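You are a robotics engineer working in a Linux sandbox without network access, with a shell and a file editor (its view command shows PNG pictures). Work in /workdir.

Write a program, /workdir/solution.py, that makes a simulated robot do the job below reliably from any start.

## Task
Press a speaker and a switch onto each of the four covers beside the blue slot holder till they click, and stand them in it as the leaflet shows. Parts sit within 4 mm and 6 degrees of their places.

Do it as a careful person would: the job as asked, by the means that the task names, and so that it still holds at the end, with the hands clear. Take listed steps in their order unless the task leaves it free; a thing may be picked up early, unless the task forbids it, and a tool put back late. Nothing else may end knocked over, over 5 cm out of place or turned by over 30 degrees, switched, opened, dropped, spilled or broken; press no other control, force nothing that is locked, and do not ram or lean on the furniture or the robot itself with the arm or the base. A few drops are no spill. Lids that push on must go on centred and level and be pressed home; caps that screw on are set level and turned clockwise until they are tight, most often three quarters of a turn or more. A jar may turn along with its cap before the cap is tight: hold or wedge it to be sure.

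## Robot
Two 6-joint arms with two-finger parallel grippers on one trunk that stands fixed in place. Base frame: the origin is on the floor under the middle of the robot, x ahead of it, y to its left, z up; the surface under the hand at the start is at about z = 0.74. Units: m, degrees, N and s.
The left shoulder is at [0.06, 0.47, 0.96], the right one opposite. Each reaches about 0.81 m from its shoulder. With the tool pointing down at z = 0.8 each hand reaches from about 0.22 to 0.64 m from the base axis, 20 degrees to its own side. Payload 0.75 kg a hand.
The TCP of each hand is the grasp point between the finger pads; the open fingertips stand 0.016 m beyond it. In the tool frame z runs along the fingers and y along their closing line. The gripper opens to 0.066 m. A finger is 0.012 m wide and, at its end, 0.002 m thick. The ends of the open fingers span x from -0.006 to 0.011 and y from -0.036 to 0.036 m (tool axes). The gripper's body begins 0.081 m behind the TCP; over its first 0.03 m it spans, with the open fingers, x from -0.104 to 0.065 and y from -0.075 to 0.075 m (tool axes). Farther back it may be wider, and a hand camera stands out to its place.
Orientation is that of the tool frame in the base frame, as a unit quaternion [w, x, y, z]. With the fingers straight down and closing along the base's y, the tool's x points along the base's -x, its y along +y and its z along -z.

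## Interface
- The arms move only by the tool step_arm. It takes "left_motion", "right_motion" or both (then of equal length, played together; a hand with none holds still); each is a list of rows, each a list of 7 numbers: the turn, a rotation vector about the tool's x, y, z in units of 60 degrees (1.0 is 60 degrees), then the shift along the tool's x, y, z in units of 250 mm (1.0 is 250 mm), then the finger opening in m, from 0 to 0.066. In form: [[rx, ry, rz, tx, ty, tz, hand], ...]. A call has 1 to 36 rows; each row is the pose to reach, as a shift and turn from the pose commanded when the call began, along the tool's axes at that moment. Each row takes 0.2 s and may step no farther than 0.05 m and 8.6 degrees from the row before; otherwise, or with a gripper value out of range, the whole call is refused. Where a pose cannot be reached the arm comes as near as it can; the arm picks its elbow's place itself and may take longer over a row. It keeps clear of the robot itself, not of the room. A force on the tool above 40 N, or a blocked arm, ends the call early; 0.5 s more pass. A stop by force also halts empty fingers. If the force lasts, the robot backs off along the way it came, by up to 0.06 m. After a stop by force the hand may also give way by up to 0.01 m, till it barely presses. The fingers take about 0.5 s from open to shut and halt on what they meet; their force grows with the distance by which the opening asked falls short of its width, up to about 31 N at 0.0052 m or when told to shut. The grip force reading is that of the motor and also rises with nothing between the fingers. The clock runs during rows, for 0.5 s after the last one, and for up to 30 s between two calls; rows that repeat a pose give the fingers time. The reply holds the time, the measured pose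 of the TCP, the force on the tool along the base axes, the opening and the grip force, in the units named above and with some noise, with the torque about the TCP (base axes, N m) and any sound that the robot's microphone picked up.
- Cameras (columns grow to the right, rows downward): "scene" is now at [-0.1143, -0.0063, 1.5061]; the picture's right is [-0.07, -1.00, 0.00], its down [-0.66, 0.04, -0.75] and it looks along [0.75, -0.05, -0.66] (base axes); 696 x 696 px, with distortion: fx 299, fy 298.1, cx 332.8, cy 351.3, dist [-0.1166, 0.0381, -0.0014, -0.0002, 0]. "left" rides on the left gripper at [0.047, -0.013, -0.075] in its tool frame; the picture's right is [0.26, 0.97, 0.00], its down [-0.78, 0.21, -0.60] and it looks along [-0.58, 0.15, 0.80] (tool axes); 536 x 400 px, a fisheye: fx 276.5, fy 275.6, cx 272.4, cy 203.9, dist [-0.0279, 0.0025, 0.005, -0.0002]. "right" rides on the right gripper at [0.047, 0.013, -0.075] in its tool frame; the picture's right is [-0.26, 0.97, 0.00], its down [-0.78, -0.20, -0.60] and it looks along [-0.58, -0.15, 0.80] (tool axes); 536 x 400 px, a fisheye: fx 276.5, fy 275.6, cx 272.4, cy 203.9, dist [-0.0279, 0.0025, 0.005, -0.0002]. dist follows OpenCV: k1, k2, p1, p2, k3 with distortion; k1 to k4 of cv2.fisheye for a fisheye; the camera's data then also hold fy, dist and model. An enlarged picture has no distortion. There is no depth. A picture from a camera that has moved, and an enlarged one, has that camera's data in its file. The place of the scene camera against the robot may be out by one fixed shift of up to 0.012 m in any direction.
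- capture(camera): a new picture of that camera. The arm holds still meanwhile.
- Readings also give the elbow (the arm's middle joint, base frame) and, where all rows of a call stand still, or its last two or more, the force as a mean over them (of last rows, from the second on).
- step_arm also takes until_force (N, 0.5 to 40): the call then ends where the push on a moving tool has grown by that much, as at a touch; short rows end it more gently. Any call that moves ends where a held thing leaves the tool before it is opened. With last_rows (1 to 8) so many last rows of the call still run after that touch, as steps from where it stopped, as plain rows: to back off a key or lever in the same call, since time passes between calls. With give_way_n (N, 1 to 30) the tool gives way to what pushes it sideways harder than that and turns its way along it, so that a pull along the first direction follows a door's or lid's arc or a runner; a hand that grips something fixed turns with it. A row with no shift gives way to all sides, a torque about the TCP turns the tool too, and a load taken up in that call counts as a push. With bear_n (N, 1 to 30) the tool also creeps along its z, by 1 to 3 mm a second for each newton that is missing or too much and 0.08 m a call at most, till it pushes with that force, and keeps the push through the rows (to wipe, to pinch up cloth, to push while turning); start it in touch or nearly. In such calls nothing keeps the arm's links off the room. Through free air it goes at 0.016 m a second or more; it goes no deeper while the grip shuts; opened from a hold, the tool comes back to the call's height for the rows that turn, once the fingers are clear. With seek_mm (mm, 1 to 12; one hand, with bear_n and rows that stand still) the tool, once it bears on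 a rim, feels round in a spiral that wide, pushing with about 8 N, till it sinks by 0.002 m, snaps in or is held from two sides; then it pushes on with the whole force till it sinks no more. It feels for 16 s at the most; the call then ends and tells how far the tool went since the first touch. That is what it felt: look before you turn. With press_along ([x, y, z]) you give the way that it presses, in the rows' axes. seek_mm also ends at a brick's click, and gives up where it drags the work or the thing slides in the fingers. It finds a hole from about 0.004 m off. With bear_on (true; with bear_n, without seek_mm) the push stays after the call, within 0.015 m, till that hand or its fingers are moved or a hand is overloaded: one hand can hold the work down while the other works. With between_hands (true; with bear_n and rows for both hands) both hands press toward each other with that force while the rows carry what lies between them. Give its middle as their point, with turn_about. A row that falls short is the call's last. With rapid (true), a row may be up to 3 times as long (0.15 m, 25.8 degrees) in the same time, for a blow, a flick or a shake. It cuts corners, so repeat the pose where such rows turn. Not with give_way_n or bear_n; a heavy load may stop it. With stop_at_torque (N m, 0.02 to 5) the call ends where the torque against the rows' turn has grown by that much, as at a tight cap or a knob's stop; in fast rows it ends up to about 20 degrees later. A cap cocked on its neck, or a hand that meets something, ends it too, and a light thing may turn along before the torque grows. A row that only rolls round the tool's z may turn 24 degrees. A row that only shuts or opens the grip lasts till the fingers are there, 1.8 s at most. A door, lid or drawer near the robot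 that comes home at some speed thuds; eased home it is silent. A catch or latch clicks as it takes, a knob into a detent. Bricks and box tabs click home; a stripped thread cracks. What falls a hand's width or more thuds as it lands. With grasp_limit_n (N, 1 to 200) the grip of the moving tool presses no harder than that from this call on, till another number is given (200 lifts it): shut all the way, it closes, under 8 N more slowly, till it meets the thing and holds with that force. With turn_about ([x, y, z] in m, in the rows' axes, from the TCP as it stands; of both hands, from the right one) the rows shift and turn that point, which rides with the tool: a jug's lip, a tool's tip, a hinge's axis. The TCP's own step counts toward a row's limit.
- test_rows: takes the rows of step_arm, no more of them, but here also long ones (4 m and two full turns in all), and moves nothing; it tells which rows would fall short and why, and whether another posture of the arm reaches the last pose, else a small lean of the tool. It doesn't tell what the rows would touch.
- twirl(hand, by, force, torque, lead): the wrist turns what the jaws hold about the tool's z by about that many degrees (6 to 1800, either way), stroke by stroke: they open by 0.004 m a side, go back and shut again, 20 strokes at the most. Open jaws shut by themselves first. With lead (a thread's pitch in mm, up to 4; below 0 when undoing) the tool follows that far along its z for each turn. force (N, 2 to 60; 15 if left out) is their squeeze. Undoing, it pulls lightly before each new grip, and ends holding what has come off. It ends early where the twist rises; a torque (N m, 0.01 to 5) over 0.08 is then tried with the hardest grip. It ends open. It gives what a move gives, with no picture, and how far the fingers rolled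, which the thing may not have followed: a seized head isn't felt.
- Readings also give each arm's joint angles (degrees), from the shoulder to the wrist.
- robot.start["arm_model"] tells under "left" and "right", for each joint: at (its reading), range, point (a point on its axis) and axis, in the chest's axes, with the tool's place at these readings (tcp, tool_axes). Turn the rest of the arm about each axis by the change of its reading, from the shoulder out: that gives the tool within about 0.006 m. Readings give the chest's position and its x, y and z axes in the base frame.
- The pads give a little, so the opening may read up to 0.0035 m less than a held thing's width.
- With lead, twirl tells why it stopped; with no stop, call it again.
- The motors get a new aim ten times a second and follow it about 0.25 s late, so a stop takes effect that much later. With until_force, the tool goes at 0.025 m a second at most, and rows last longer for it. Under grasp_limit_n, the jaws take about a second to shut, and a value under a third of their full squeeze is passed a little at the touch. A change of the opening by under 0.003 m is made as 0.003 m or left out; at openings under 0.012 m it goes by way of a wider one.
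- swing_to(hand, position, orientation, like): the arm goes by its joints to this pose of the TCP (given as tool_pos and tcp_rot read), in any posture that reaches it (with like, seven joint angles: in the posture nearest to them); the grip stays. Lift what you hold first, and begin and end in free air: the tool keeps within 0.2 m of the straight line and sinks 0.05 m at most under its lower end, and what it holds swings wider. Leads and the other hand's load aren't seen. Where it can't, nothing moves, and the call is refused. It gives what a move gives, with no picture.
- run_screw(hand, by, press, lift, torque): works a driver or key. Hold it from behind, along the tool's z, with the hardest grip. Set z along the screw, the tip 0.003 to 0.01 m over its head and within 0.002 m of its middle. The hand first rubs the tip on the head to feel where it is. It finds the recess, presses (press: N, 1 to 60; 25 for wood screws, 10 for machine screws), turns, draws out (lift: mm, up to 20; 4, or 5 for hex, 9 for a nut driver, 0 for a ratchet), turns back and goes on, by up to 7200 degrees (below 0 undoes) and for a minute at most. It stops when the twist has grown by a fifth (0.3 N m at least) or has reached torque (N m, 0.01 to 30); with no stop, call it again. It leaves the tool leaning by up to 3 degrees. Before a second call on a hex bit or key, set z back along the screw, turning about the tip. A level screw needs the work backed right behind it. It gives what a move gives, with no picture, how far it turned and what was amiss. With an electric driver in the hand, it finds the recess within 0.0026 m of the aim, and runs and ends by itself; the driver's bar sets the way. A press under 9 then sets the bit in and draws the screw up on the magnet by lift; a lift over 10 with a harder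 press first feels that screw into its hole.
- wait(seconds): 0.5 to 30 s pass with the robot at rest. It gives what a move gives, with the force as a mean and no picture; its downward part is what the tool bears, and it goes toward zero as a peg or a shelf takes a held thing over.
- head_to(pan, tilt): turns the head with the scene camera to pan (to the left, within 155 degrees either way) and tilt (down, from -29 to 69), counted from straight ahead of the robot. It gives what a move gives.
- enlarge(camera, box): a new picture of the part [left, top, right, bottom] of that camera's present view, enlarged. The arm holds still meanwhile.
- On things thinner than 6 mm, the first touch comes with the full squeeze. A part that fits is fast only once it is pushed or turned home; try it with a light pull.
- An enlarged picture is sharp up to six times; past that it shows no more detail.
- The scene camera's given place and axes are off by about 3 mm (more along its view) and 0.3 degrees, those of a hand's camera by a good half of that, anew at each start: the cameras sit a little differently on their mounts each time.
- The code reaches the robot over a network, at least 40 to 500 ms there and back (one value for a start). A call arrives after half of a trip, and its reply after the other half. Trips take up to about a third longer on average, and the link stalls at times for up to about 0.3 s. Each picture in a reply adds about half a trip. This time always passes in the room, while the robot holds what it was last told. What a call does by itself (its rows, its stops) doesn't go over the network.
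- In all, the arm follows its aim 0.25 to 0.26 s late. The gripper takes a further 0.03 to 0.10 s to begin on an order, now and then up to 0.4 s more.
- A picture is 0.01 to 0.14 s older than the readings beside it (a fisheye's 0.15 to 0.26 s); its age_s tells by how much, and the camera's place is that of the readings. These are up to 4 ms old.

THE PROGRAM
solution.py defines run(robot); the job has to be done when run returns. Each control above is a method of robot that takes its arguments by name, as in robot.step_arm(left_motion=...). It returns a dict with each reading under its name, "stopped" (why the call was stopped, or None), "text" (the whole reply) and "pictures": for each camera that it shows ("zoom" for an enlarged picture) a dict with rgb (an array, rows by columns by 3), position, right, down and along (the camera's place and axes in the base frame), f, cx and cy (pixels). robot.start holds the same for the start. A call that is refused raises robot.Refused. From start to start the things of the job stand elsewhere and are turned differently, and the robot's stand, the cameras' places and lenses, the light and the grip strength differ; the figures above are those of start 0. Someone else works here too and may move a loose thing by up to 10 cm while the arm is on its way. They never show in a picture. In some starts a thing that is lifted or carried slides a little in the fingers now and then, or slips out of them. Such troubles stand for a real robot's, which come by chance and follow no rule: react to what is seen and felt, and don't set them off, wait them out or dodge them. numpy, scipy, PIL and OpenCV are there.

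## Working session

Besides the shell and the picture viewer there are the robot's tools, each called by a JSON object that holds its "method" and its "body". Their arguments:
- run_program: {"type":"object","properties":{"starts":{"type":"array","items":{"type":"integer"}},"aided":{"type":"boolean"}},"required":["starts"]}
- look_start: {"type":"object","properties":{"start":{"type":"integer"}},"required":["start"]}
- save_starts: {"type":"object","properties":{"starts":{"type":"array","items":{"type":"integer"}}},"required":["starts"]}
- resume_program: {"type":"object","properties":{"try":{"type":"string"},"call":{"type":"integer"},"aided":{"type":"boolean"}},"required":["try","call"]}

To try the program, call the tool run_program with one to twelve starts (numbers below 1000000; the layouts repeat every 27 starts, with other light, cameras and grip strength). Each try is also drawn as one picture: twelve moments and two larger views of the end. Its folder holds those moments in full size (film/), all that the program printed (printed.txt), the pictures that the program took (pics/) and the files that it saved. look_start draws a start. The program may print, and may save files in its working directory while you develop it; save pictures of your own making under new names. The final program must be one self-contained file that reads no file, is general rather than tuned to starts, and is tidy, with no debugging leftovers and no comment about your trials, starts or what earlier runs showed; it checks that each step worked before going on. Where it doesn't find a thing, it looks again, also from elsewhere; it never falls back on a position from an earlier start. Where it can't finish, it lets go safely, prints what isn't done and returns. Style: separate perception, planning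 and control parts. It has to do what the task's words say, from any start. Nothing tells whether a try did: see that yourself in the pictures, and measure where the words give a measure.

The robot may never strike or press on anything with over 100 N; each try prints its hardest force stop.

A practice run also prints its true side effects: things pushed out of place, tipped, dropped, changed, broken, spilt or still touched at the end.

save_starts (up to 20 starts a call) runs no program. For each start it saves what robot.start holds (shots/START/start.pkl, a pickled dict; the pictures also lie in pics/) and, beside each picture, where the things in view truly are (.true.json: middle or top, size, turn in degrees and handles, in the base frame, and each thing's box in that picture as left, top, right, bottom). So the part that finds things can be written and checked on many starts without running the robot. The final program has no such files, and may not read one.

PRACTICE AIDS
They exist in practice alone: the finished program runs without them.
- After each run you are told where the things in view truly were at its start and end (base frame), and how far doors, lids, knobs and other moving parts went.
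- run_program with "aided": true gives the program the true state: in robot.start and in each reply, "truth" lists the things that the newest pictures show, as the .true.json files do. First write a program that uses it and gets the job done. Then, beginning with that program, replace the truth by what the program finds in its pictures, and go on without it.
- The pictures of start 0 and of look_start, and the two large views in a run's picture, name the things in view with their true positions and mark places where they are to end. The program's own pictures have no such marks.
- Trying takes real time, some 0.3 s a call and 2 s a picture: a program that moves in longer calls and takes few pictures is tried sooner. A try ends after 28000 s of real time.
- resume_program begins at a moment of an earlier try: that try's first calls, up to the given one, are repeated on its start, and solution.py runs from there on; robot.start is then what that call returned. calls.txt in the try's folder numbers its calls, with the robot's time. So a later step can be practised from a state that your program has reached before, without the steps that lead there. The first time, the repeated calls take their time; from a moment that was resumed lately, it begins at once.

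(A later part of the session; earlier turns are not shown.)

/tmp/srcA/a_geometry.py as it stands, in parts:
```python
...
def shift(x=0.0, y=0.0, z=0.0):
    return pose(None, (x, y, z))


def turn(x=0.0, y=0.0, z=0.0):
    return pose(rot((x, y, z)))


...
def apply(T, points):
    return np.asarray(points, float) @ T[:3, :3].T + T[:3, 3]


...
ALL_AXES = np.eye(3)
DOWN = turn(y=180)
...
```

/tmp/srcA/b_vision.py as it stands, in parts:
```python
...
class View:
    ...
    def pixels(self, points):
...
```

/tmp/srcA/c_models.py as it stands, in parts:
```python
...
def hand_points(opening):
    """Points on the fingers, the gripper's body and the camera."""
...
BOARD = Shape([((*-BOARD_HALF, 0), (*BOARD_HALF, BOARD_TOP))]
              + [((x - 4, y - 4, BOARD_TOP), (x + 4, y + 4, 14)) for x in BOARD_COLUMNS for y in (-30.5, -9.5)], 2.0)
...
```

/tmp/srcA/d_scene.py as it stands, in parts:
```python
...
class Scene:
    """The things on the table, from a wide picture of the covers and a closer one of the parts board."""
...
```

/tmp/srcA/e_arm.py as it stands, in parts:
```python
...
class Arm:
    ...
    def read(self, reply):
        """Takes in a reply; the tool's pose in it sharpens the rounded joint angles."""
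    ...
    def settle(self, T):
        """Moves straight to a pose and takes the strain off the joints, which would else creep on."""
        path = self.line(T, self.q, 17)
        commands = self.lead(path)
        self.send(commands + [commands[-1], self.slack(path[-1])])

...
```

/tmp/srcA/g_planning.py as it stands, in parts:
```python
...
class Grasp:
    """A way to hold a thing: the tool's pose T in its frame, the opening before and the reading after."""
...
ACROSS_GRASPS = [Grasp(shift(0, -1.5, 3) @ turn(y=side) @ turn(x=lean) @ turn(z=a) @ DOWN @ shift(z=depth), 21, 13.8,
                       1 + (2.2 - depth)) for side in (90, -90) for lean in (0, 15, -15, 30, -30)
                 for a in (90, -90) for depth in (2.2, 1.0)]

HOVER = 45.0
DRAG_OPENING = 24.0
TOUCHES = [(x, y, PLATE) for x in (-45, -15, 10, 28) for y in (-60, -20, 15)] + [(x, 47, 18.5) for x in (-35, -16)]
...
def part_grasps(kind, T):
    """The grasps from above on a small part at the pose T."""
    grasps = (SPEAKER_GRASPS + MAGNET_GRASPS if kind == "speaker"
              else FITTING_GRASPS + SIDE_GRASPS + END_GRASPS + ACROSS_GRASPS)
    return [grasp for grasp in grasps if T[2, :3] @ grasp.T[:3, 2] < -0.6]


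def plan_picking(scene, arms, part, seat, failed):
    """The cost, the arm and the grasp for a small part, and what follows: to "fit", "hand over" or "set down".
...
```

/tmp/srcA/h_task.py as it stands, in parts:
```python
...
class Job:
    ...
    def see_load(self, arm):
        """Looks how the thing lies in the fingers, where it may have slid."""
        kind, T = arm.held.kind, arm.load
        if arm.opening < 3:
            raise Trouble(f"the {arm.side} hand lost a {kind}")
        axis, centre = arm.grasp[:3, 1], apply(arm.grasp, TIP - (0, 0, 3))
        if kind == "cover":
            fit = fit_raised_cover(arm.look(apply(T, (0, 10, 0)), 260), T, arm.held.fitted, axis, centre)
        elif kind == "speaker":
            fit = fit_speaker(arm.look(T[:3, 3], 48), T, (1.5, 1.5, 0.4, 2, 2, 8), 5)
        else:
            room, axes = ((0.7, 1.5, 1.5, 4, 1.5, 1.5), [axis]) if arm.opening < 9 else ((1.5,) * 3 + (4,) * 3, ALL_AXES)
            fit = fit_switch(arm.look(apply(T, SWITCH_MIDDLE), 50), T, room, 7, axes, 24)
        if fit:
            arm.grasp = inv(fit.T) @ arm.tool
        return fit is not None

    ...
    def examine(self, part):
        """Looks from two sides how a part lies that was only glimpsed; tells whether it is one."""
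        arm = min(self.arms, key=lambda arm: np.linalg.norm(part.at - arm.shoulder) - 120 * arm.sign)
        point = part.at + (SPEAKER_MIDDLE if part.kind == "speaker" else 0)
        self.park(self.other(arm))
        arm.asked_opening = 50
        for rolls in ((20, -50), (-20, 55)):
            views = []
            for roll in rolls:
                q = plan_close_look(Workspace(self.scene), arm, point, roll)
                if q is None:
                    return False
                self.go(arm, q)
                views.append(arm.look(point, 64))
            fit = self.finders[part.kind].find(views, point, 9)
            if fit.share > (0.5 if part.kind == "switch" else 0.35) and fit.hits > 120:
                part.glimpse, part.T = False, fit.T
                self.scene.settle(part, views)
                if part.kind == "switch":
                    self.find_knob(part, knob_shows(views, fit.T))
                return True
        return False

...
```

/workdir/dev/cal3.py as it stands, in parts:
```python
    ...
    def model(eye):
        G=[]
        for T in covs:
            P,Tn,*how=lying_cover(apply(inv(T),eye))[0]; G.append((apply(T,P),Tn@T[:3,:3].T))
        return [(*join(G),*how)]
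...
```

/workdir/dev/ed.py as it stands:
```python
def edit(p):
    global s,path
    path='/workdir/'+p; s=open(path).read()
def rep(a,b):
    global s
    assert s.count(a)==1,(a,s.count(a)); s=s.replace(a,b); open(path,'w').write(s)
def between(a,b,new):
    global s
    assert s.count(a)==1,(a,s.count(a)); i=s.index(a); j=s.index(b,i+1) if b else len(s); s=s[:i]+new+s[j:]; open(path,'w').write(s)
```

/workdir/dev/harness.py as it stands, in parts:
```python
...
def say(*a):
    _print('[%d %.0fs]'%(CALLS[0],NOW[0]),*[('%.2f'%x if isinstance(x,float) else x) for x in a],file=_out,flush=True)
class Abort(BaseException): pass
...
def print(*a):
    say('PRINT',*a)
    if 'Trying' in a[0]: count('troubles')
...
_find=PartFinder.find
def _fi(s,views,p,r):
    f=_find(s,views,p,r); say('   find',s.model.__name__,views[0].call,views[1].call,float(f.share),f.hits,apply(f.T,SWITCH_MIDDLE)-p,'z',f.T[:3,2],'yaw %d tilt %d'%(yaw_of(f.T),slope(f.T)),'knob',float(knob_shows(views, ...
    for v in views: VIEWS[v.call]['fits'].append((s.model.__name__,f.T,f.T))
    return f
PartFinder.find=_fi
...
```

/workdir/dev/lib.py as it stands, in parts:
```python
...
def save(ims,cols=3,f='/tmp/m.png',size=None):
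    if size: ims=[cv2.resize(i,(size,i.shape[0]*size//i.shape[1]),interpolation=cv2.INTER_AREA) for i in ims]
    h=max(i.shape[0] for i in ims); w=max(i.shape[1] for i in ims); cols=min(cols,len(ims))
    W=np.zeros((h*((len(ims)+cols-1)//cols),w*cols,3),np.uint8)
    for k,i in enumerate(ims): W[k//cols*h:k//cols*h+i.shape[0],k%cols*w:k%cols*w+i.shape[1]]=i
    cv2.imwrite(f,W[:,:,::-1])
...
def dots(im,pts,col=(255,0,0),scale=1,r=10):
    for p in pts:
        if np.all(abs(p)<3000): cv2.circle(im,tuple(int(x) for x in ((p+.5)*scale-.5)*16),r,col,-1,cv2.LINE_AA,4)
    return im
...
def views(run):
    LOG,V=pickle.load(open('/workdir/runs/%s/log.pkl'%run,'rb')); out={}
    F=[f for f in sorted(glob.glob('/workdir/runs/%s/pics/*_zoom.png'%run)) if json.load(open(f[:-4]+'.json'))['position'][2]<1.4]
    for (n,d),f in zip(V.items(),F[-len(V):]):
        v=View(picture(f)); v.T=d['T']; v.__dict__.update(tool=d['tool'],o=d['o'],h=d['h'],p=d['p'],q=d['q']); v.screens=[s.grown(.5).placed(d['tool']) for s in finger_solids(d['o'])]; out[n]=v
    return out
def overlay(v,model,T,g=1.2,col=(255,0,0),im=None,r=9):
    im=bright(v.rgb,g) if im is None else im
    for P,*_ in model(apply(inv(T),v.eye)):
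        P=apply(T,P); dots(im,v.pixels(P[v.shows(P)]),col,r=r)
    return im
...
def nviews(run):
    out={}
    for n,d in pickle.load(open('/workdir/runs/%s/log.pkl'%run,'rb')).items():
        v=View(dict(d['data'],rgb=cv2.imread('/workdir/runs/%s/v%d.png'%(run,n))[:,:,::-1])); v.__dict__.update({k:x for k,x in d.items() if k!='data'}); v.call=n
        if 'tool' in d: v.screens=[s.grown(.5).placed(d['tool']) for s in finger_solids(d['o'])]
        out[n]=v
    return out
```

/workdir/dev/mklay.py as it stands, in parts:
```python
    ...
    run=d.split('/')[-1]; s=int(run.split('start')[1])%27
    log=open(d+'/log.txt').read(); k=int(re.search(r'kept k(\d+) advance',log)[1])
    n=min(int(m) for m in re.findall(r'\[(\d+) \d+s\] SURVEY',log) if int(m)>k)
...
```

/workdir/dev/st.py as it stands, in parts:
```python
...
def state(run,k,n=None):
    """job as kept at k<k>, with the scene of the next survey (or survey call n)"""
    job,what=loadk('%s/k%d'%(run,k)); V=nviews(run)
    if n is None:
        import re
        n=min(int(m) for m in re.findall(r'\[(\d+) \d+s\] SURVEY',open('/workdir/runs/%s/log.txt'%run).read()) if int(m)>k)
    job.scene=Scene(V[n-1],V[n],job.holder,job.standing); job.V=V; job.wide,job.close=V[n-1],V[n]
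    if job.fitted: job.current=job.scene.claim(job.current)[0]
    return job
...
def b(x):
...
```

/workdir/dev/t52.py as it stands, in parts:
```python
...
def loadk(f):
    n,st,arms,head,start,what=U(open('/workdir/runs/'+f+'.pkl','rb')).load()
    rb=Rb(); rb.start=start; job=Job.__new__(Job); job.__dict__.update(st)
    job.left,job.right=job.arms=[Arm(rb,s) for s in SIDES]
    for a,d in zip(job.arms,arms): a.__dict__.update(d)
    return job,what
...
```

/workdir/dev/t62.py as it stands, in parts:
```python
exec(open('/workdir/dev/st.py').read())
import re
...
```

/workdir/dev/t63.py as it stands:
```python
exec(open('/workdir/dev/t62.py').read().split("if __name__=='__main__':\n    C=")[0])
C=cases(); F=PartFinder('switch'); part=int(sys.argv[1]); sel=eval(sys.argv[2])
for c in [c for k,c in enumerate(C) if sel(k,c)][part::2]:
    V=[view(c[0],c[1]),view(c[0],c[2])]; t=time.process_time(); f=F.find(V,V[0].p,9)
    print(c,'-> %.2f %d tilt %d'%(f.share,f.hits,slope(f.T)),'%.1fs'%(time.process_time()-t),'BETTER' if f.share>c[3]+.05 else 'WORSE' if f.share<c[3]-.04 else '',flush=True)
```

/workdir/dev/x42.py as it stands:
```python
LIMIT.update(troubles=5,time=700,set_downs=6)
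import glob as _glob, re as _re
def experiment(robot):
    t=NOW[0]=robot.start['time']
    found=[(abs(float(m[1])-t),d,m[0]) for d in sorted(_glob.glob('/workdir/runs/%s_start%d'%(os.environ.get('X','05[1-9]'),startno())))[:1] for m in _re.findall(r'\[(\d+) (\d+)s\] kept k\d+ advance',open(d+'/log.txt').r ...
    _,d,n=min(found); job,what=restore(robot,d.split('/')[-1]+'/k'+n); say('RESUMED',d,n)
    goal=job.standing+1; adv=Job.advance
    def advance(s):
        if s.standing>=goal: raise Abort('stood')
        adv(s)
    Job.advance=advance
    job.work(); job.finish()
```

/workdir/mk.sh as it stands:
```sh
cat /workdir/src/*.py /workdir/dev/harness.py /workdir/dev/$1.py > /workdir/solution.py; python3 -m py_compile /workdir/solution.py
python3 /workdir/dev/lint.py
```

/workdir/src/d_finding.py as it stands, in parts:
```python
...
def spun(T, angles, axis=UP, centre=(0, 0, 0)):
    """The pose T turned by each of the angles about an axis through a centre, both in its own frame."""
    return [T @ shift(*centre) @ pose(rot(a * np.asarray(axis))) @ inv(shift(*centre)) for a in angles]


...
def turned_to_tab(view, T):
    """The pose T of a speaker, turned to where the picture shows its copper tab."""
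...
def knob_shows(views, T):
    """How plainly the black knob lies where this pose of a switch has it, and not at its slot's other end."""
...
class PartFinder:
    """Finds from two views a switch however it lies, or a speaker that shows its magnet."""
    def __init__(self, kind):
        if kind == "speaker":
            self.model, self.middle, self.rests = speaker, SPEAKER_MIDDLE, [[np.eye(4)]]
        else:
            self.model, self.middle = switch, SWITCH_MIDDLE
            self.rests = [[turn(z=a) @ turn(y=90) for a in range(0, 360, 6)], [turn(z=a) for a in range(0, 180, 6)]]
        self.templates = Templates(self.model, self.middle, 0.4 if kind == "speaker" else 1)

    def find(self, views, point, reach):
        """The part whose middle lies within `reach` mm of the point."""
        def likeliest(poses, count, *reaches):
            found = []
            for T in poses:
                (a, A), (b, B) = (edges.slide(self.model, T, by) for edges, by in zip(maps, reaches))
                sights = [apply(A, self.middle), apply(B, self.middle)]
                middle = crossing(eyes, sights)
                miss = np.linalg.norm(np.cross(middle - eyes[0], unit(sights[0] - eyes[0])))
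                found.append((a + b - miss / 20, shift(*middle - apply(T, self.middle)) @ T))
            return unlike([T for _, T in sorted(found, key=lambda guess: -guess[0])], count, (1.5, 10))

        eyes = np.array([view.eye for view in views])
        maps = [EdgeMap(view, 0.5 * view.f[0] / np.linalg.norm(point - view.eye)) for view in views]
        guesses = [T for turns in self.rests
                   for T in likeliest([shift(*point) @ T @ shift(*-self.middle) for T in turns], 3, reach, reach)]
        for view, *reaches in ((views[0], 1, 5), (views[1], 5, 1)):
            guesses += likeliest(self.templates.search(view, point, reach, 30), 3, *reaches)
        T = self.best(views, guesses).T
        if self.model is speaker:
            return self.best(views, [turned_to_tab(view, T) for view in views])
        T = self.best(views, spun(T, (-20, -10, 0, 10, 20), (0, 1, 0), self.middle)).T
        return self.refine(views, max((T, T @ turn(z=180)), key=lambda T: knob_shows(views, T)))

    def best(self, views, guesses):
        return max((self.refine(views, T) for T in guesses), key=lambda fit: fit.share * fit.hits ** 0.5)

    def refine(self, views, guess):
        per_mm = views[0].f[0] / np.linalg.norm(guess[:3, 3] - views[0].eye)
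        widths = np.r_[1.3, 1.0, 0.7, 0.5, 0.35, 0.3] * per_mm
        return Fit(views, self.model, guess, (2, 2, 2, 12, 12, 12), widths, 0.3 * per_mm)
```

View /tmp/m.png

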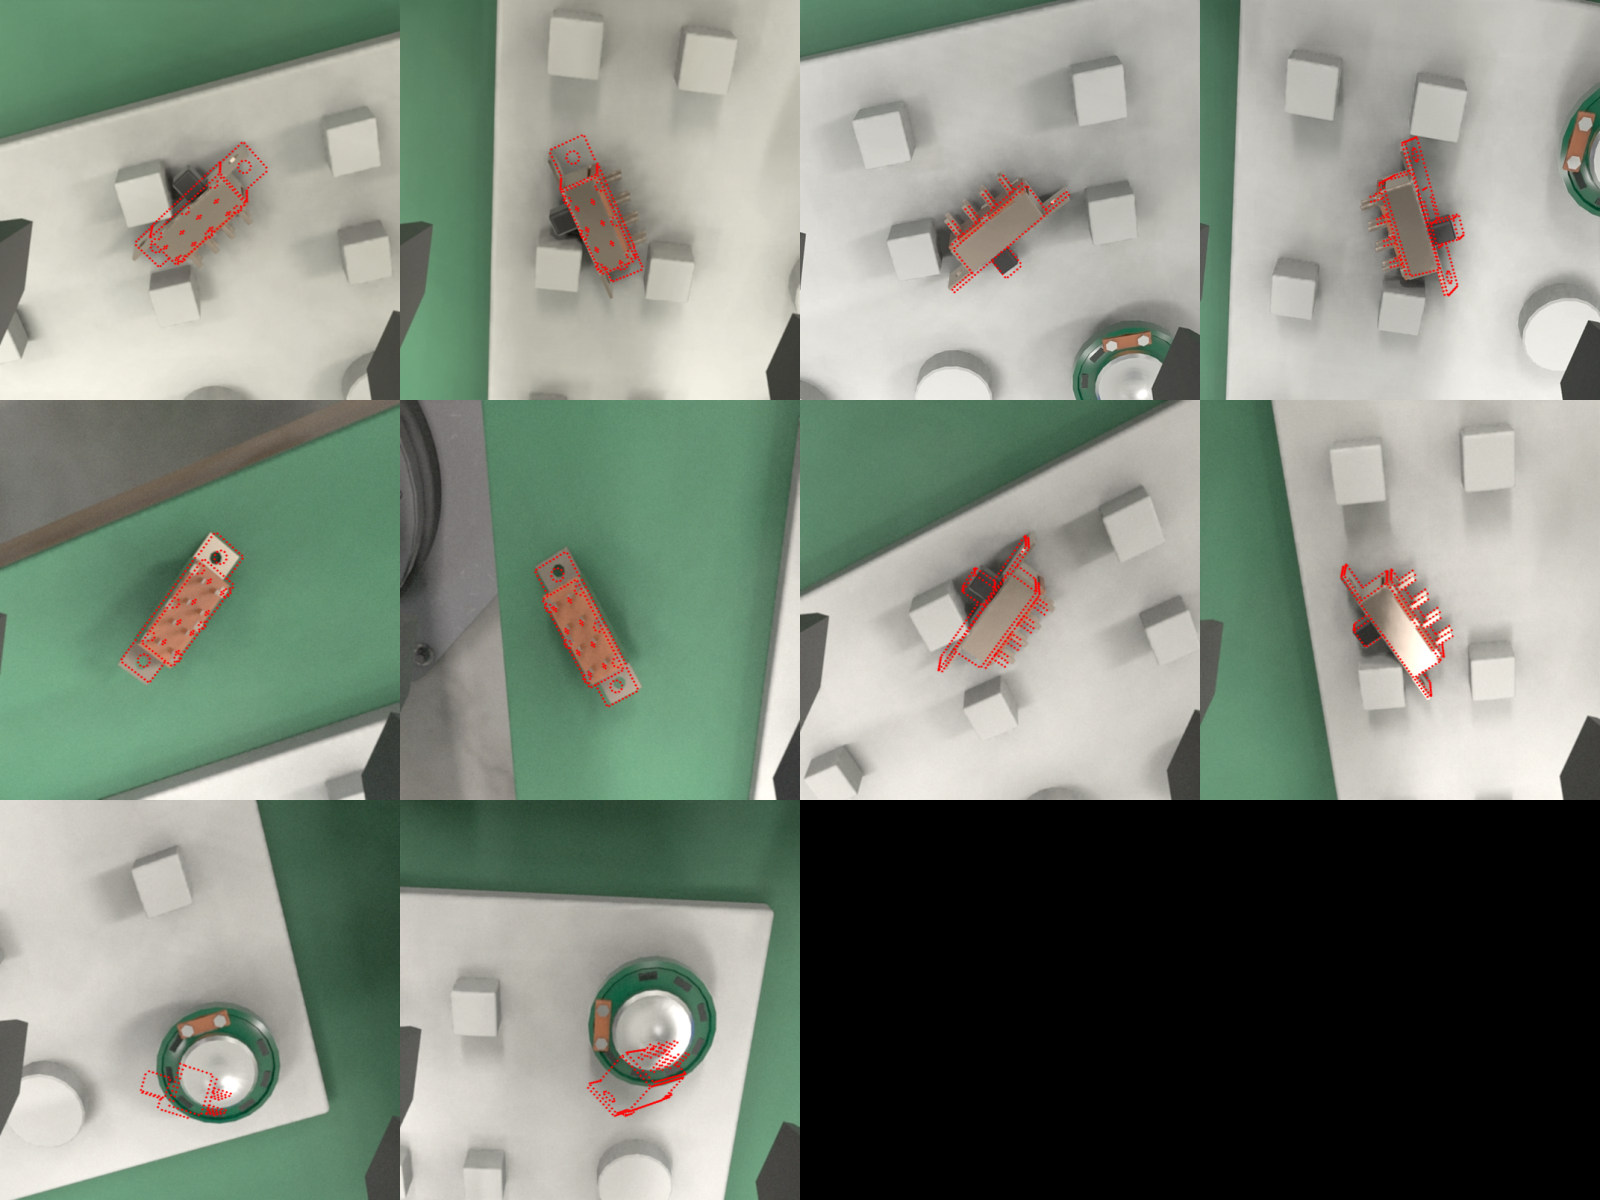

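```bash
cd /workdir && python3 - <<'E'
exec(open('/workdir/dev/ed.py').read())
edit('src/d_finding.py')
rep("self.rests = [[turn(z=a) @ turn(y=90) for a in range(0, 360, 6)], [turn(z=a) for a in range(0, 180, 6)]]","self.rests = [[turn(z=a) @ turn(y=roll) for a in range(0, 360, 7)] for roll in (90, -90, 0)]")
rep("for T in turns], 3, reach, reach)]","for T in turns], 2, reach, reach)]")
between('''        T = self.best(views, guesses).T''','''    def best(self''','''        fit = self.best(views, guesses)
        if self.model is speaker:
            return self.best(views, [turned_to_tab(view, fit.T) for view in views])
        for _ in range(3):
            nearby = spun(fit.T, (0, -20, -10, 10, 20), (0, 1, 0), self.middle)
            fit = self.best(views, nearby + [fit.T @ shift(y=y) for y in (-1.5, 1.5)])
            fit = self.refine(views, max((fit.T, fit.T @ turn(z=180)), key=lambda T: knob_shows(views, T)))
            if not 0.25 < fit.share < 0.55:
                break
        return fit

''')
E
export OMP_NUM_THREADS=1; for p in 0 1; do python3 dev/t63.py $p "lambda k,c: c[3]<0.56 and (c[0]!='054_start24' or c[1]<530) or k%20==3" > /tmp/f$p.txt 2>&1 & done; wait; sort /tmp/f0.txt /tmp/f1.txt
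```

```text
('049_start10', 191, 193, 0.73, 457) -> 0.73 457 tilt 136 8.5s 
('049_start14', 244, 246, 0.66, 324) -> 0.66 324 tilt 0 8.6s 
('049_start15', 43, 45, 0.51, 227) -> 0.66 434 tilt 89 8.1s BETTER
('049_start15', 438, 440, 0.32, 148) -> 0.31 141 tilt 168 9.9s 
('049_start15', 442, 444, 0.27, 132) -> 0.27 134 tilt 54 10.4s 
('049_start17', 360, 362, 0.67, 326) -> 0.67 326 tilt 0 8.6s 
('049_start17', 368, 370, 0.25, 122) -> 0.57 345 tilt 89 9.0s BETTER
('049_start17', 372, 374, 0.16, 85) -> 0.60 315 tilt 88 8.9s BETTER
('049_start17', 515, 517, 0.15, 85) -> 0.59 357 tilt 89 8.6s BETTER
('049_start17', 546, 548, 0.24, 118) -> 0.58 352 tilt 89 9.5s BETTER
('049_start18', 197, 199, 0.21, 85) -> 0.69 431 tilt 89 10.1s BETTER
('049_start18', 308, 310, 0.27, 109) -> 0.27 126 tilt 168 9.8s 
('049_start18', 426, 428, 0.27, 107) -> 0.73 459 tilt 89 7.5s BETTER
('049_start18', 86, 88, 0.21, 84) -> 0.70 438 tilt 89 8.6s BETTER
('049_start19', 80, 82, 0.72, 411) -> 0.72 411 tilt 89 7.8s 
('049_start8', 524, 526, 0.67, 288) -> 0.67 288 tilt 71 8.2s 
('051_start29', 328, 330, 0.69, 432) -> 0.69 432 tilt 89 8.2s 
('051_start30', 159, 161, 0.54, 270) -> 0.54 270 tilt 16 10.4s 
('051_start36', 347, 349, 0.48, 220) -> 0.47 219 tilt 167 9.7s 
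('051_start36', 596, 598, 0.74, 373) -> 0.74 373 tilt 65 7.8s 
('054_start20', 43, 45, 0.04, 17) -> 0.04 25 tilt 120 8.0s 
('054_start20', 47, 49, 0.04, 18) -> 0.03 22 tilt 16 7.8s 
('054_start21', 309, 311, 0.69, 399) -> 0.69 399 tilt 89 8.0s 
('054_start21', 454, 456, 0.34, 155) -> 0.33 152 tilt 168 9.4s 
('054_start21', 458, 460, 0.19, 114) -> 0.23 138 tilt 131 8.7s 
('054_start21', 487, 489, 0.51, 223) -> 0.51 223 tilt 17 10.1s 
('054_start21', 514, 516, 0.24, 113) -> 0.23 116 tilt 94 8.5s 
('054_start24', 212, 214, 0.23, 105) -> 0.54 330 tilt 90 11.4s BETTER
('054_start24', 222, 224, 0.2, 84) -> 0.61 383 tilt 90 9.1s BETTER
('054_start24', 230, 232, 0.67, 377) -> 0.67 377 tilt 89 9.4s 
('054_start24', 396, 398, 0.25, 102) -> 0.55 335 tilt 89 11.4s BETTER
('054_start24', 431, 433, 0.2, 94) -> 0.55 339 tilt 89 9.0s BETTER
('054_start24', 455, 457, 0.46, 286) -> 0.53 325 tilt 90 11.2s BETTER
('054_start24', 459, 461, 0.15, 74) -> 0.61 362 tilt 90 8.9s BETTER
('054_start24', 486, 488, 0.2, 85) -> 0.17 55 tilt 71 8.2s 
('054_start24', 490, 492, 0.19, 96) -> 0.19 95 tilt 158 8.8s 
('054_start24', 494, 496, 0.23, 95) -> 0.51 316 tilt 90 9.7s BETTER
('054_start24', 498, 500, 0.16, 77) -> 0.59 348 tilt 91 8.8s BETTER
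('054_start24', 525, 527, 0.18, 76) -> 0.46 289 tilt 89 9.7s BETTER
('054_start24', 529, 531, 0.16, 76) -> 0.58 346 tilt 91 8.7s BETTER
('054_start24', 603, 605, 0.22, 121) -> 0.55 342 tilt 89 8.4s BETTER
('054_start24', 79, 81, 0.22, 95) -> 0.55 339 tilt 90 9.4s BETTER
('054_start25', 301, 303, 0.2, 92) -> 0.58 357 tilt 90 8.6s BETTER
('054_start25', 453, 455, 0.5, 309) -> 0.50 309 tilt 89 10.5s 
('054_start25', 457, 459, 0.52, 337) -> 0.52 338 tilt 89 11.3s 
('054_start25', 487, 489, 0.53, 334) -> 0.53 334 tilt 89 11.1s 
('054_start25', 516, 518, 0.24, 117) -> 0.55 345 tilt 89 8.8s BETTER
('054_start25', 549, 551, 0.21, 119) -> 0.61 391 tilt 89 8.6s BETTER
('054_start33', 240, 242, 0.63, 379) -> 0.63 379 tilt 89 8.9s 
('054_start35', 397, 399, 0.67, 368) -> 0.67 368 tilt 85 8.6s 
```

```bash
cd /workdir && python3 - <<'E'
exec(open('/workdir/dev/ed.py').read())
edit('src/h_task.py')
rep('''            if fit.share > (0.5 if part.kind == "switch" else 0.35) and fit.hits > 120:''','''            if fit:''')
edit('src/d_finding.py')
rep('''        """The part whose middle lies within `reach` mm of the point."""''','''        """The part whose middle lies within `reach` mm of the point, if there is one."""''')
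rep('''            return self.best(views, [turned_to_tab(view, fit.T) for view in views])''','''            fit = self.best(views, [turned_to_tab(view, fit.T) for view in views])
            return fit if fit.share > 0.35 and fit.hits > 120 else None''')
rep('''                break
        return fit

''','''                break
        return fit if fit.share > 0.43 and fit.hits > 190 else None

''')
edit('dev/harness.py')
rep("    f=_find(s,views,p,r); say(","    f=_find(s,views,p,r)\n    if f is None: say('   find',s.model.__name__,views[0].call,views[1].call,'0.00 0 NONE'); return f\n    say(")
E
for r in 054_start25 049_start17 049_start18; do echo == $r; grep "plan_picking\|plan_nudge\|COME_TO.*switch\|PRINT\|TAKE .*switch\|LAY.*745\|SET_DOWN" runs/$r/log.txt | grep -v "w13.1" | sed 's/  */ /g' | cut -c1-130; done; cat dev/nud.py | head -40
```

```text
== 054_start25
[91 150s] plan_picking -> (0.78 left G(w6 o20 t0 c0.0) fit) cpu 0.3
[91 150s] COME_TO left switch<[362.1 88.4 752.3] -88> G(w6 o20 t0 c0.0)
[96 162s] TAKE left switch<[362.5 89. 752.1] -88> G(w6 o20 t0 c0.0) 15
[184 311s] plan_picking -> (2.19 left G(w26.5 o35 t99 c0.0) hand over) cpu 1.0
[184 311s] COME_TO left switch<[299.5 117.5 743.5] -81> G(w26.5 o35 t99 c0.0)
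[193 339s] TAKE left switch<[298.9 119.2 741.8] 33> G(w26.5 o35 t99 c0.0) 15
[199 354s] COME_TO right switch<[371.5 -26. 790.5] 91> G(w6 o20 t0 c0.0)
[307 548s] plan_picking -> None cpu 0.3
[311 559s] plan_picking -> (2.93 left G(w26.5 o35 t99 c0.6) hand over) cpu 0.8
[311 559s] COME_TO left switch<[309.5 185.9 743.5] -52> G(w26.5 o35 t99 c0.6)
[316 579s] TAKE left switch<[308.6 187.1 741.7] 72> G(w26.5 o35 t99 c0.6) 15
[322 594s] COME_TO right switch<[371.1 -23.9 789.5] 91> G(w6 o20 t0 c0.0)
[440 803s] plan_picking -> None cpu 0.3
[440 803s] plan_nudge -> (1.91 left G(w0 o0 t89 c0.0) [-9.4 3.4 0. ]) cpu 4.6
[440 803s] COME_TO left switch<[359.2 154.1 749.5] 3> G(w0 o0 t89 c0.0)
[459 852s] plan_picking -> None cpu 0.3
[459 852s] plan_nudge -> (2.62 left G(w0 o0 t89 c0.0) [-9.4 -3.4 0. ]) cpu 3.3
[459 852s] COME_TO left switch<[354.7 156.1 749.5] 30> G(w0 o0 t89 c0.0)
[489 911s] plan_picking -> None cpu 0.3
[489 911s] plan_nudge -> (3.12 left G(w0 o0 t89 c0.0) [ 9.4 -3.4 0. ]) cpu 3.3
[489 911s] COME_TO left switch<[354. 156. 749.6] 11> G(w0 o0 t89 c0.0)
[522 979s] plan_picking -> None cpu 0.3
[522 979s] plan_nudge -> (2.77 left G(w0 o0 t89 c0.0) [-16.9 -6.2 0. ]) cpu 3.7
[522 979s] COME_TO left switch<[358.4 154.8 749.5] 25> G(w0 o0 t89 c0.0)
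[555 1048s] plan_picking -> (2.47 left G(w26.5 o35 t99 c0.0) hand over) cpu 0.7
[555 1048s] COME_TO left switch<[352.1 153.4 749.5] 46> G(w26.5 o35 t99 c0.0)
[562 1070s] TAKE left switch<[351. 152.7 747.9] 157> G(w26.5 o35 t99 c0.0) 15
[568 1080s] COME_TO right switch<[370. -25.8 788.8] 90> G(w6 o20 t0 c0.0)
[625 1180s] PRINT Done: all covers stand in the holder, each with its speaker and switch.
== 049_start17
[83 126s] plan_picking -> (3.75 left G(w26.5 o35 t99 c0.0) hand over) cpu 1.0
[83 126s] COME_TO left switch<[321.5 61.5 743.5] 44> G(w26.5 o35 t99 c0.0)
[90 147s] TAKE left switch<[321.1 61.1 742.1] 157> G(w26.5 o35 t99 c0.0) 15
[96 155s] COME_TO right switch<[369. -23.1 786.6] 89> G(w6 o20 t0 c0.0)
[192 327s] plan_picking -> (7.83 left G(w26.5 o35 t119 c3.2) hand over) cpu 2.0
[200 360s] plan_picking -> (7.14 left G(w6 o20 t15 c1.9) fit) cpu 0.4
[204 369s] plan_picking -> (5.78 right G(w26.5 o35 t99 c0.6) hand over) cpu 1.0
[206 383s] COME_TO right switch<[301.2 -42.7 743.5] -67> G(w26.5 o35 t99 c0.6)
[213 398s] TAKE right switch<[300.7 -40.7 742.8] 86> G(w26.5 o35 t99 c0.6) 15
[219 409s] COME_TO left switch<[368.9 23.9 807. ] -90> G(w6 o20 t15 c1.9)
[254 474s] PRINT Trying again: left arm: stopped in row 6 (left hand): the held thing left the tool; the commanded pose is now the
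[341 621s] plan_picking -> (6.15 left G(w26.5 o35 t119 c3.0) hand over) cpu 1.3
[341 621s] COME_TO left switch<[370.7 85.2 753.2] 40> G(w26.5 o35 t119 c3.0)
[346 639s] TAKE left switch<[370.6 85.9 751.8] 40> G(w26.5 o35 t119 c3.0) 15
[349 649s] PRINT Trying again: the left hand missed a switch.
[366 681s] plan_picking -> (11.82 left G(w6 o20 t20 c0.5) set down) cpu 0.3
[374 699s] COME_TO left switch<[380.5 148.1 752. ] -92> G(w6 o20 t20 c0.5)
[381 722s] TAKE left switch<[378.1 148.2 754.5] -91> G(w6 o20 t20 c0.5) 15
[384 726s] SET_DOWN left ()
[384 726s] LAY left <[320. 100. 745.] 180> 15.40
[403 778s] plan_picking -> (1.59 right G(w6 o20 t0 c0.0) fit) cpu 0.5
[405 785s] COME_TO right switch<[320. 98.3 744. ] 179> G(w6 o20 t0 c0.0)
[415 805s] TAKE right switch<[318.3 99.4 743.6] 178> G(w6 o20 t0 c0.0) 15
[521 989s] plan_picking -> (3.59 left G(w26.5 o35 t99 c1.5) hand over) cpu 0.4
[521 989s] COME_TO left switch<[372. 82.9 749.5] -137> G(w26.5 o35 t99 c1.5)
[535 1019s] PRINT Trying again: the left hand is held up short of [364. 79. 759.].
[552 1048s] plan_picking -> (4.39 left G(w26.5 o35 t109 c1.5) hand over) cpu 0.4
[552 1048s] COME_TO left switch<[373.8 81.1 749.5] -165> G(w26.5 o35 t109 c1.5)
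[557 1064s] TAKE left switch<[373.7 81.5 748.4] 4> G(w26.5 o35 t109 c1.5) 15
[563 1078s] COME_TO right switch<[370.3 -22.8 791. ] 89> G(w6 o20 t0 c0.0)
[620 1178s] PRINT Done: all covers stand in the holder, each with its speaker and switch.
== 049_start18
[92 149s] plan_picking -> (11.61 left G(w13.8 o21 t90 c1.0) set down) cpu 0.4
[96 161s] plan_picking -> (2.50 left G(w26.5 o35 t99 c0.6) hand over) cpu 1.2
[96 161s] COME_TO left switch<[262.5 64.6 743.5] -16> G(w26.5 o35 t99 c0.6)
[101 178s] TAKE left switch<[261.9 65.1 741.9] 82> G(w26.5 o35 t99 c0.6) 15
[107 187s] COME_TO right switch<[370.7 24.6 788. ] 88> G(w6 o20 t0 c0.0)
[203 362s] plan_picking -> (12.48 left G(w13.8 o21 t90 c1.0) set down) cpu 0.5
[207 375s] plan_picking -> (2.52 left G(w26.5 o35 t99 c0.6) hand over) cpu 0.9
[207 375s] COME_TO left switch<[256.9 123.1 743.5] -1> G(w26.5 o35 t99 c0.6)
[212 394s] TAKE left switch<[256.2 123.2 741.8] -82> G(w26.5 o35 t99 c0.6) 15
[218 401s] COME_TO right switch<[372.1 25. 789.7] 92> G(w6 o20 t0 c0.0)
[314 578s] plan_picking -> (11.61 left G(w13.8 o21 t90 c1.0) set down) cpu 0.4
[318 594s] plan_picking -> (3.43 left G(w26.5 o35 t99 c0.0) hand over) cpu 1.5
[318 594s] COME_TO left switch<[275.5 -52.7 743.5] -4> G(w26.5 o35 t99 c0.0)
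[323 614s] TAKE left switch<[274.7 -52.2 742.3] 106> G(w26.5 o35 t99 c0.0) 15
[329 625s] COME_TO right switch<[371.9 24.5 792.9] 96> G(w6 o20 t0 c0.0)
[432 810s] plan_picking -> (12.41 left G(w13.8 o21 t90 c1.0) set down) cpu 0.4
[432 810s] COME_TO left switch<[335.3 105.6 749.5] 0> G(w13.8 o21 t90 c1.0)
[437 828s] TAKE left switch<[334.6 106.8 746.3] -25> G(w13.8 o21 t90 c1.0) 15
[440 831s] SET_DOWN left ()
[453 858s] plan_picking -> (3.22 left G(w26.5 o35 t89 c0.0) hand over) cpu 0.8
[453 858s] COME_TO left switch<[264. 107.9 743.5] -47> G(w26.5 o35 t89 c0.0)
[458 874s] TAKE left switch<[263.3 108.2 741.5] -84> G(w26.5 o35 t89 c0.0) 15
[464 885s] COME_TO right switch<[371.5 25. 809.7] 90> G(w6 o20 t0 c0.0)
[521 985s] PRINT Done: all covers stand in the holder, each with its speaker and switch.
import sys,glob,re
import numpy as np
np.set_printoptions(precision=2,suppress=True)
R=[]
for d in sorted(glob.glob('/workdir/runs/%s_start*'%sys.argv[1])):
    L=open(d+'/log.txt').read().split('\n'); k=0; ctx=''
    for l in L:
        m=re.search(r'(COME_TO|TAKE_COVER|LAY|TAKE|LOWER_INTO|DRAG_COVER|HAND_OVER) [lrc]',l)
        if m: ctx=m.group(1)
        m=re.search(r'go (\w+) \[(.*?)\] err.* q \[(.*)\]',l)
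        if m: k=0; p=np.array(m.group(2).split(),float); q=np.array(m.group(3).split(),float)
        m=re.search(r'nudge (\w+) \[(.*?)\] left \[(.*?)\]',l)
        if m and ctx in('COME_TO','TAKE','TAKE_COVER') and p[2]<790:
            w,e=(np.array(m.group(i).split(),float) for i in (2,3)); r=p[:2]-(60,470 if m.group(1)=='left' else -470); r/=np.linalg.norm(r); B=np.array([[r[0],r[1],0],[-r[1],r[0],0],[0,0,1]])
            R.append(np.r_[k,B@w,-B@e,q[2]]); k+=1
R=np.array(R)
def show(n,m): 
    if m.sum(): print('%-28s'%n,m.sum(),'mean',R[m,4:7].mean(0),'std',R[m,4:7].std(0),'med|.|',np.median(abs(R[m,4:7]),0))
down=R[:,3]<-1.5
show('first',down&(R[:,0]==0)); show('later down',down&(R[:,0]>0)); show('level',R[:,3]>-0.5); show('short',(R[:,3]<-0.5)&~down)
for a,b in ((-9,-1.2),(-1.2,-0.4),(-0.4,0.4),(0.4,1.2),(1.2,9)): show('later down radial %g..%g'%(a,b),down&(R[:,0]>0)&(R[:,1]>a)&(R[:,1]<=b))
for a,b in ((0,55),(55,70),(70,200)): show('later down elbow %g..%g'%(a,b),down&(R[:,0]>0)&(R[:,7]>a)&(R[:,7]<=b))
```

```bash
cd /workdir && python3 - <<'E'
exec(open('/workdir/dev/ed.py').read())
edit('src/g_planning.py')
rep('''
HOVER = 45.0''','''PINCH_GRASPS = [Grasp(shift(0, y, 3.4) @ turn(y=side) @ turn(z=a) @ DOWN @ shift(z=-0.9), 12.5, 6.0, 3 + abs(y + 1.5) / 4)
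                for y in (-7.5, -5, -2.5, 0, 2.5, 5) for side in (90, -90) for a in (90, -90)]

HOVER = 45.0''')
rep("END_GRASPS + ACROSS_GRASPS)","END_GRASPS + ACROSS_GRASPS + PINCH_GRASPS)")
edit('src/h_task.py')
rep('''            room, axes = ((0.7, 1.5, 1.5, 4, 1.5, 1.5), [axis]) if arm.opening < 9 else ((1.5,) * 3 + (4,) * 3, ALL_AXES)''','''            room, axes = np.r_[1.5 - 0.8 * np.abs(axis), 1.5 + 2.5 * np.abs(axis)], [axis]
            if arm.opening > 9:
                room, axes = (1.5, 1.5, 1.5, 4, 4, 4), ALL_AXES''')
E
cat > dev/t65.py <<'E'
exec(open('/workdir/dev/st.py').read())
import re
F=PartFinder('switch'); ims=[]
for run,k,pairs in [('054_start24',425,[(435,437)]),('054_start24',449,[(459,461)]),('054_start25',0,[(305,307),(457,459),(487,489),(516,518)]),('049_start17',0,[(372,374),(515,517)]),('049_start18',0,[(86,88)])]:
    log=open('runs/%s/log.txt'%run).read()
    for a,c in pairs:
        n=max(int(m) for m in re.findall(r'\[(\d+) \d+s\] SURVEY',log) if int(m)<a); k=max(int(m) for m in re.findall(r'kept k(\d+) advance',log) if int(m)<n)
        job,_=loadk('%s/k%d'%(run,k)); V=nviews(run); sc=job.scene=Scene(V[n-1],V[n],job.holder,job.standing)
        part=min(sc.switches,key=lambda p:np.linalg.norm(p.at-V[a].p)); views=[V[a],V[c]]; f=F.find(views,V[a].p,9); part.glimpse=False; part.T=f.T; sc.settle(part,views)
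        p=plan_picking(sc,job.arms,part,None,[]); print(run,a,b(p))
        im=overlay(V[c],switch,part.T,r=12); overlay(V[c],BOARD,sc.boards[0].T,im=im,col=(0,0,255),r=12)
        if p:
            P=apply(part.T@p[2].T,hand_points(round(p[2].opening))); P=P[P[:,2]<P[:,2].min()+4.5]; dots(im,V[c].pixels(P),(0,200,0),r=40)
        ims.append(im)
save(ims,5,size=380)
E
python3 dev/t65.py; grep "kept.*advance" runs/054_start25/log.txt | tr '\n' ' '
```

```text
054_start24 435 (4.91 left G(w6 o12.5 t90 c4.5) set down)
054_start24 459 (3.41 left G(w26.5 o35 t90 c0.8) set down)
054_start25 305 None
054_start25 457 None
054_start25 487 None
054_start25 516 None
049_start17 372 (3.43 left G(w26.5 o35 t89 c0.8) set down)
049_start17 515 (2.17 left G(w26.5 o35 t99 c1.5) set down)
049_start18 86 (3.44 left G(w13.8 o21 t90 c1.0) set down)
[39 58s] kept k39 advance [114 193s] kept k114 advance [141 241s] kept k141 advance [227 406s] kept k227 advance [258 462s] kept k258 advance [354 653s] kept k354 advance [381 701s] kept k381 advance [389 716s] kept k389 advance [447 829s] kept k447 advance [467 876s] kept k467 advance [496 934s] kept k496 advance [529 1002s] kept k529 advance [592 1125s] kept k592 advance 
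```

View /tmp/m.png

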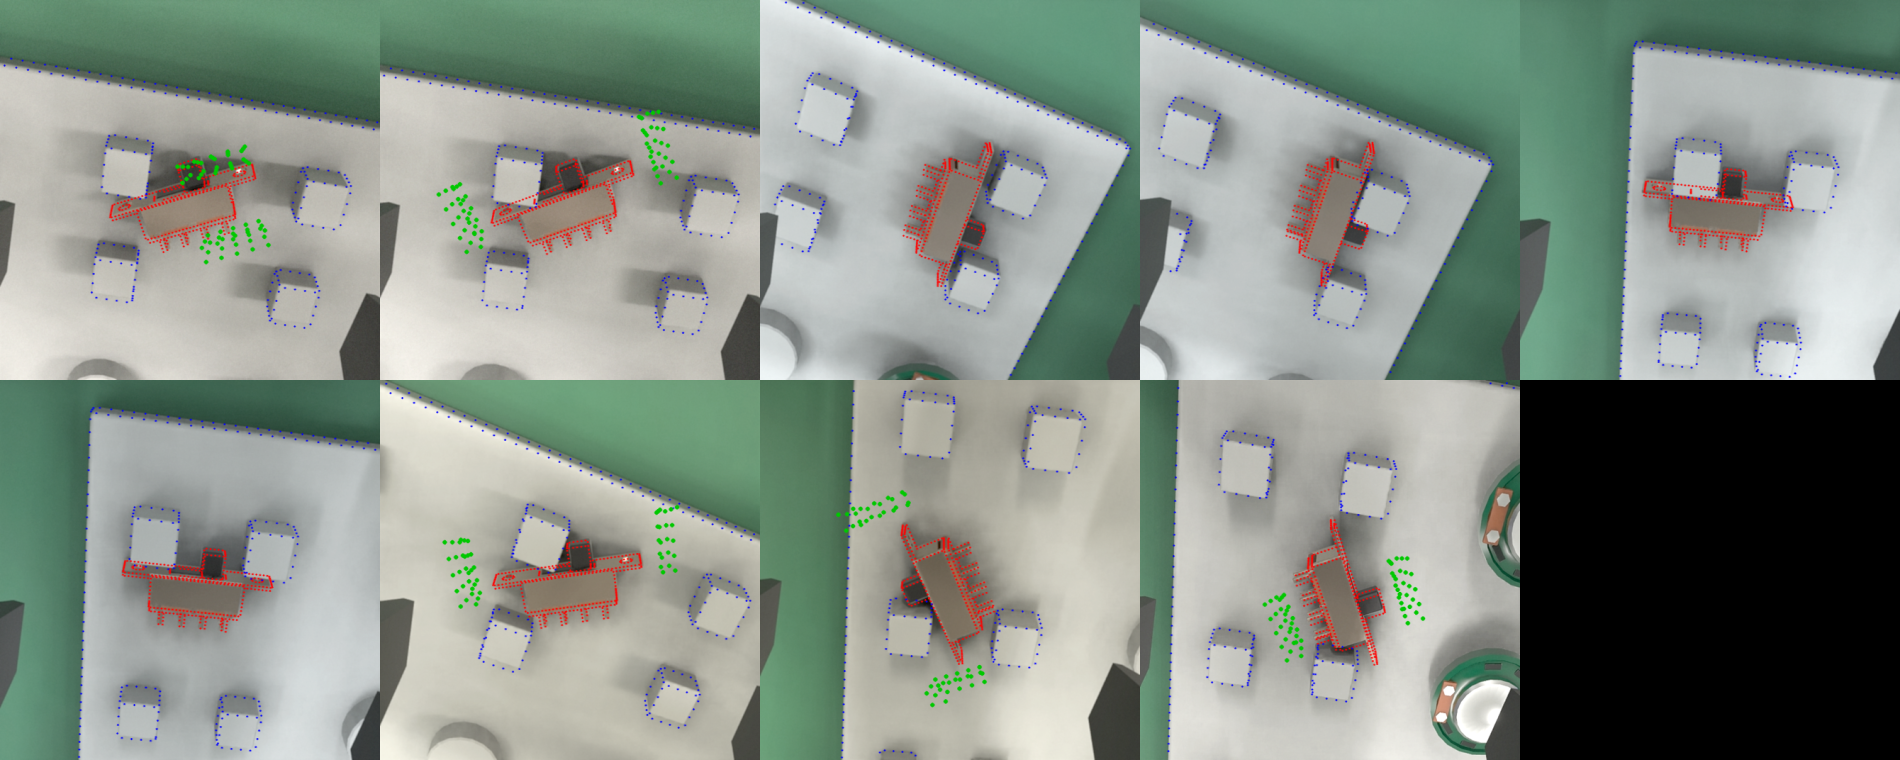

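```bash
cd /workdir && python3 - <<'E'
exec(open('/workdir/dev/ed.py').read())
edit('src/g_planning.py')
rep('''PINCH_GRASPS = [''','''BODY_GRASPS = [Grasp(shift(z=7.5) @ turn(y=side) @ turn(z=a) @ DOWN @ shift(z=0.8), 23, 16.5, 2.5)
               for side in (90, -90) for a in (0, 180)]
PINCH_GRASPS = [''')
rep("ACROSS_GRASPS + PINCH_GRASPS)","ACROSS_GRASPS + BODY_GRASPS + PINCH_GRASPS)")
edit('dev/x42.py')
rep("        if s.standing>=goal: raise Abort('stood')","        if s.standing>=goal or (os.path.exists('/workdir/dev/short') and not s.missing): raise Abort('stood')")
E
touch dev/short; python3 dev/t65.py; sh mk.sh x42 | grep -v "no attr"
```

```text
054_start24 435 (4.91 left G(w6 o12.5 t90 c4.5) set down)
054_start24 459 (3.41 left G(w26.5 o35 t90 c0.8) set down)
054_start25 305 (4.98 left G(w16.5 o23 t90 c2.5) set down)
054_start25 457 None
054_start25 487 (4.98 left G(w16.5 o23 t90 c2.5) set down)
054_start25 516 (4.98 left G(w16.5 o23 t90 c2.5) set down)
049_start17 372 (3.43 left G(w26.5 o35 t89 c0.8) set down)
049_start17 515 (2.17 left G(w26.5 o35 t99 c1.5) set down)
049_start18 86 (3.44 left G(w13.8 o21 t90 c1.0) set down)
```

{"method": "resume_program", "body": {"try": "runs/054_start25", "call": 389}}

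```text
start 25: the program ran to its end; ended at 919 s after 103 calls; force stops 0; side effects: none; picture: runs/056_start25/film.png
truly, at the start (base frame, m): bare safe cover middle [0.394, -0.051, 0.749], turned -83.0 degrees; bare safe cover middle [0.388, -0.282, 0.749], turned -24.0 degrees; bare safe cover middle [0.608, -0.057, 0.749], turned -99.0 degrees; bare safe cover middle [0.633, -0.287, 0.749], turned -23.0 degrees; green safe speaker middle [0.403, 0.163, 0.756], turned -88.0 degrees; silver power switch middle [0.309, 0.19, 0.743], turned 105.0 degrees; green safe speaker middle [0.404, 0.127, 0.756], turned -88.0 degrees; silver power switch middle [0.36, 0.153, 0.749], turned -82.0 degrees; green safe speaker middle [0.405, 0.091, 0.756], turned -88.0 degrees; silver power switch middle [0.363, 0.09, 0.757], turned -88.0 degrees; green safe speaker middle [0.406, 0.055, 0.756], turned -88.0 degrees; silver power switch middle [0.3, 0.122, 0.743], turned 93.0 degrees; white parts board middle [0.382, 0.108, 0.747], turned -88.0 degrees; grey tray middle [0.415, 0.305, 0.751], turned -90.0 degrees; green test cell middle [0.66, 0.34, 0.765], turned -90.0 degrees; green test cell middle [0.615, 0.43, 0.765], turned -90.0 degrees
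truly, at the end (base frame, m): bare safe cover middle [0.626, 0.111, 0.821], turned -90.0 degrees; bare safe cover middle [0.581, 0.11, 0.821], turned -90.0 degrees; bare safe cover middle [0.355, -0.046, 0.749], turned 90.0 degrees; bare safe cover middle [0.536, 0.111, 0.821], turned -90.0 degrees; green safe speaker middle [0.299, -0.01, 0.758], turned 90.0 degrees; silver power switch middle [0.536, 0.066, 0.813], turned -90.0 degrees; green safe speaker middle [0.542, 0.075, 0.878], turned -90.0 degrees; silver power switch middle [0.363, -0.001, 0.748], turned 90.0 degrees; green safe speaker middle [0.587, 0.074, 0.878], turned -90.0 degrees; silver power switch middle [0.626, 0.066, 0.813], turned -90.0 degrees; green safe speaker middle [0.632, 0.075, 0.878], turned -90.0 degrees; silver power switch middle [0.581, 0.065, 0.813], turned -90.0 degrees; white parts board middle [0.383, 0.108, 0.747], turned -88.0 degrees; yellow cloth middle [0.452, 0.537, 0.756], its own corners [[0.421, 0.619, 0.741], [0.372, 0.531, 0.76], [0.416, 0.433, 0.741], [0.537, 0.543, 0.741]], 30% lying open; grey tray middle [0.415, 0.305, 0.751], turned -90.0 degrees; green test cell middle [0.615, 0.43, 0.765], turned -90.0 degrees
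```

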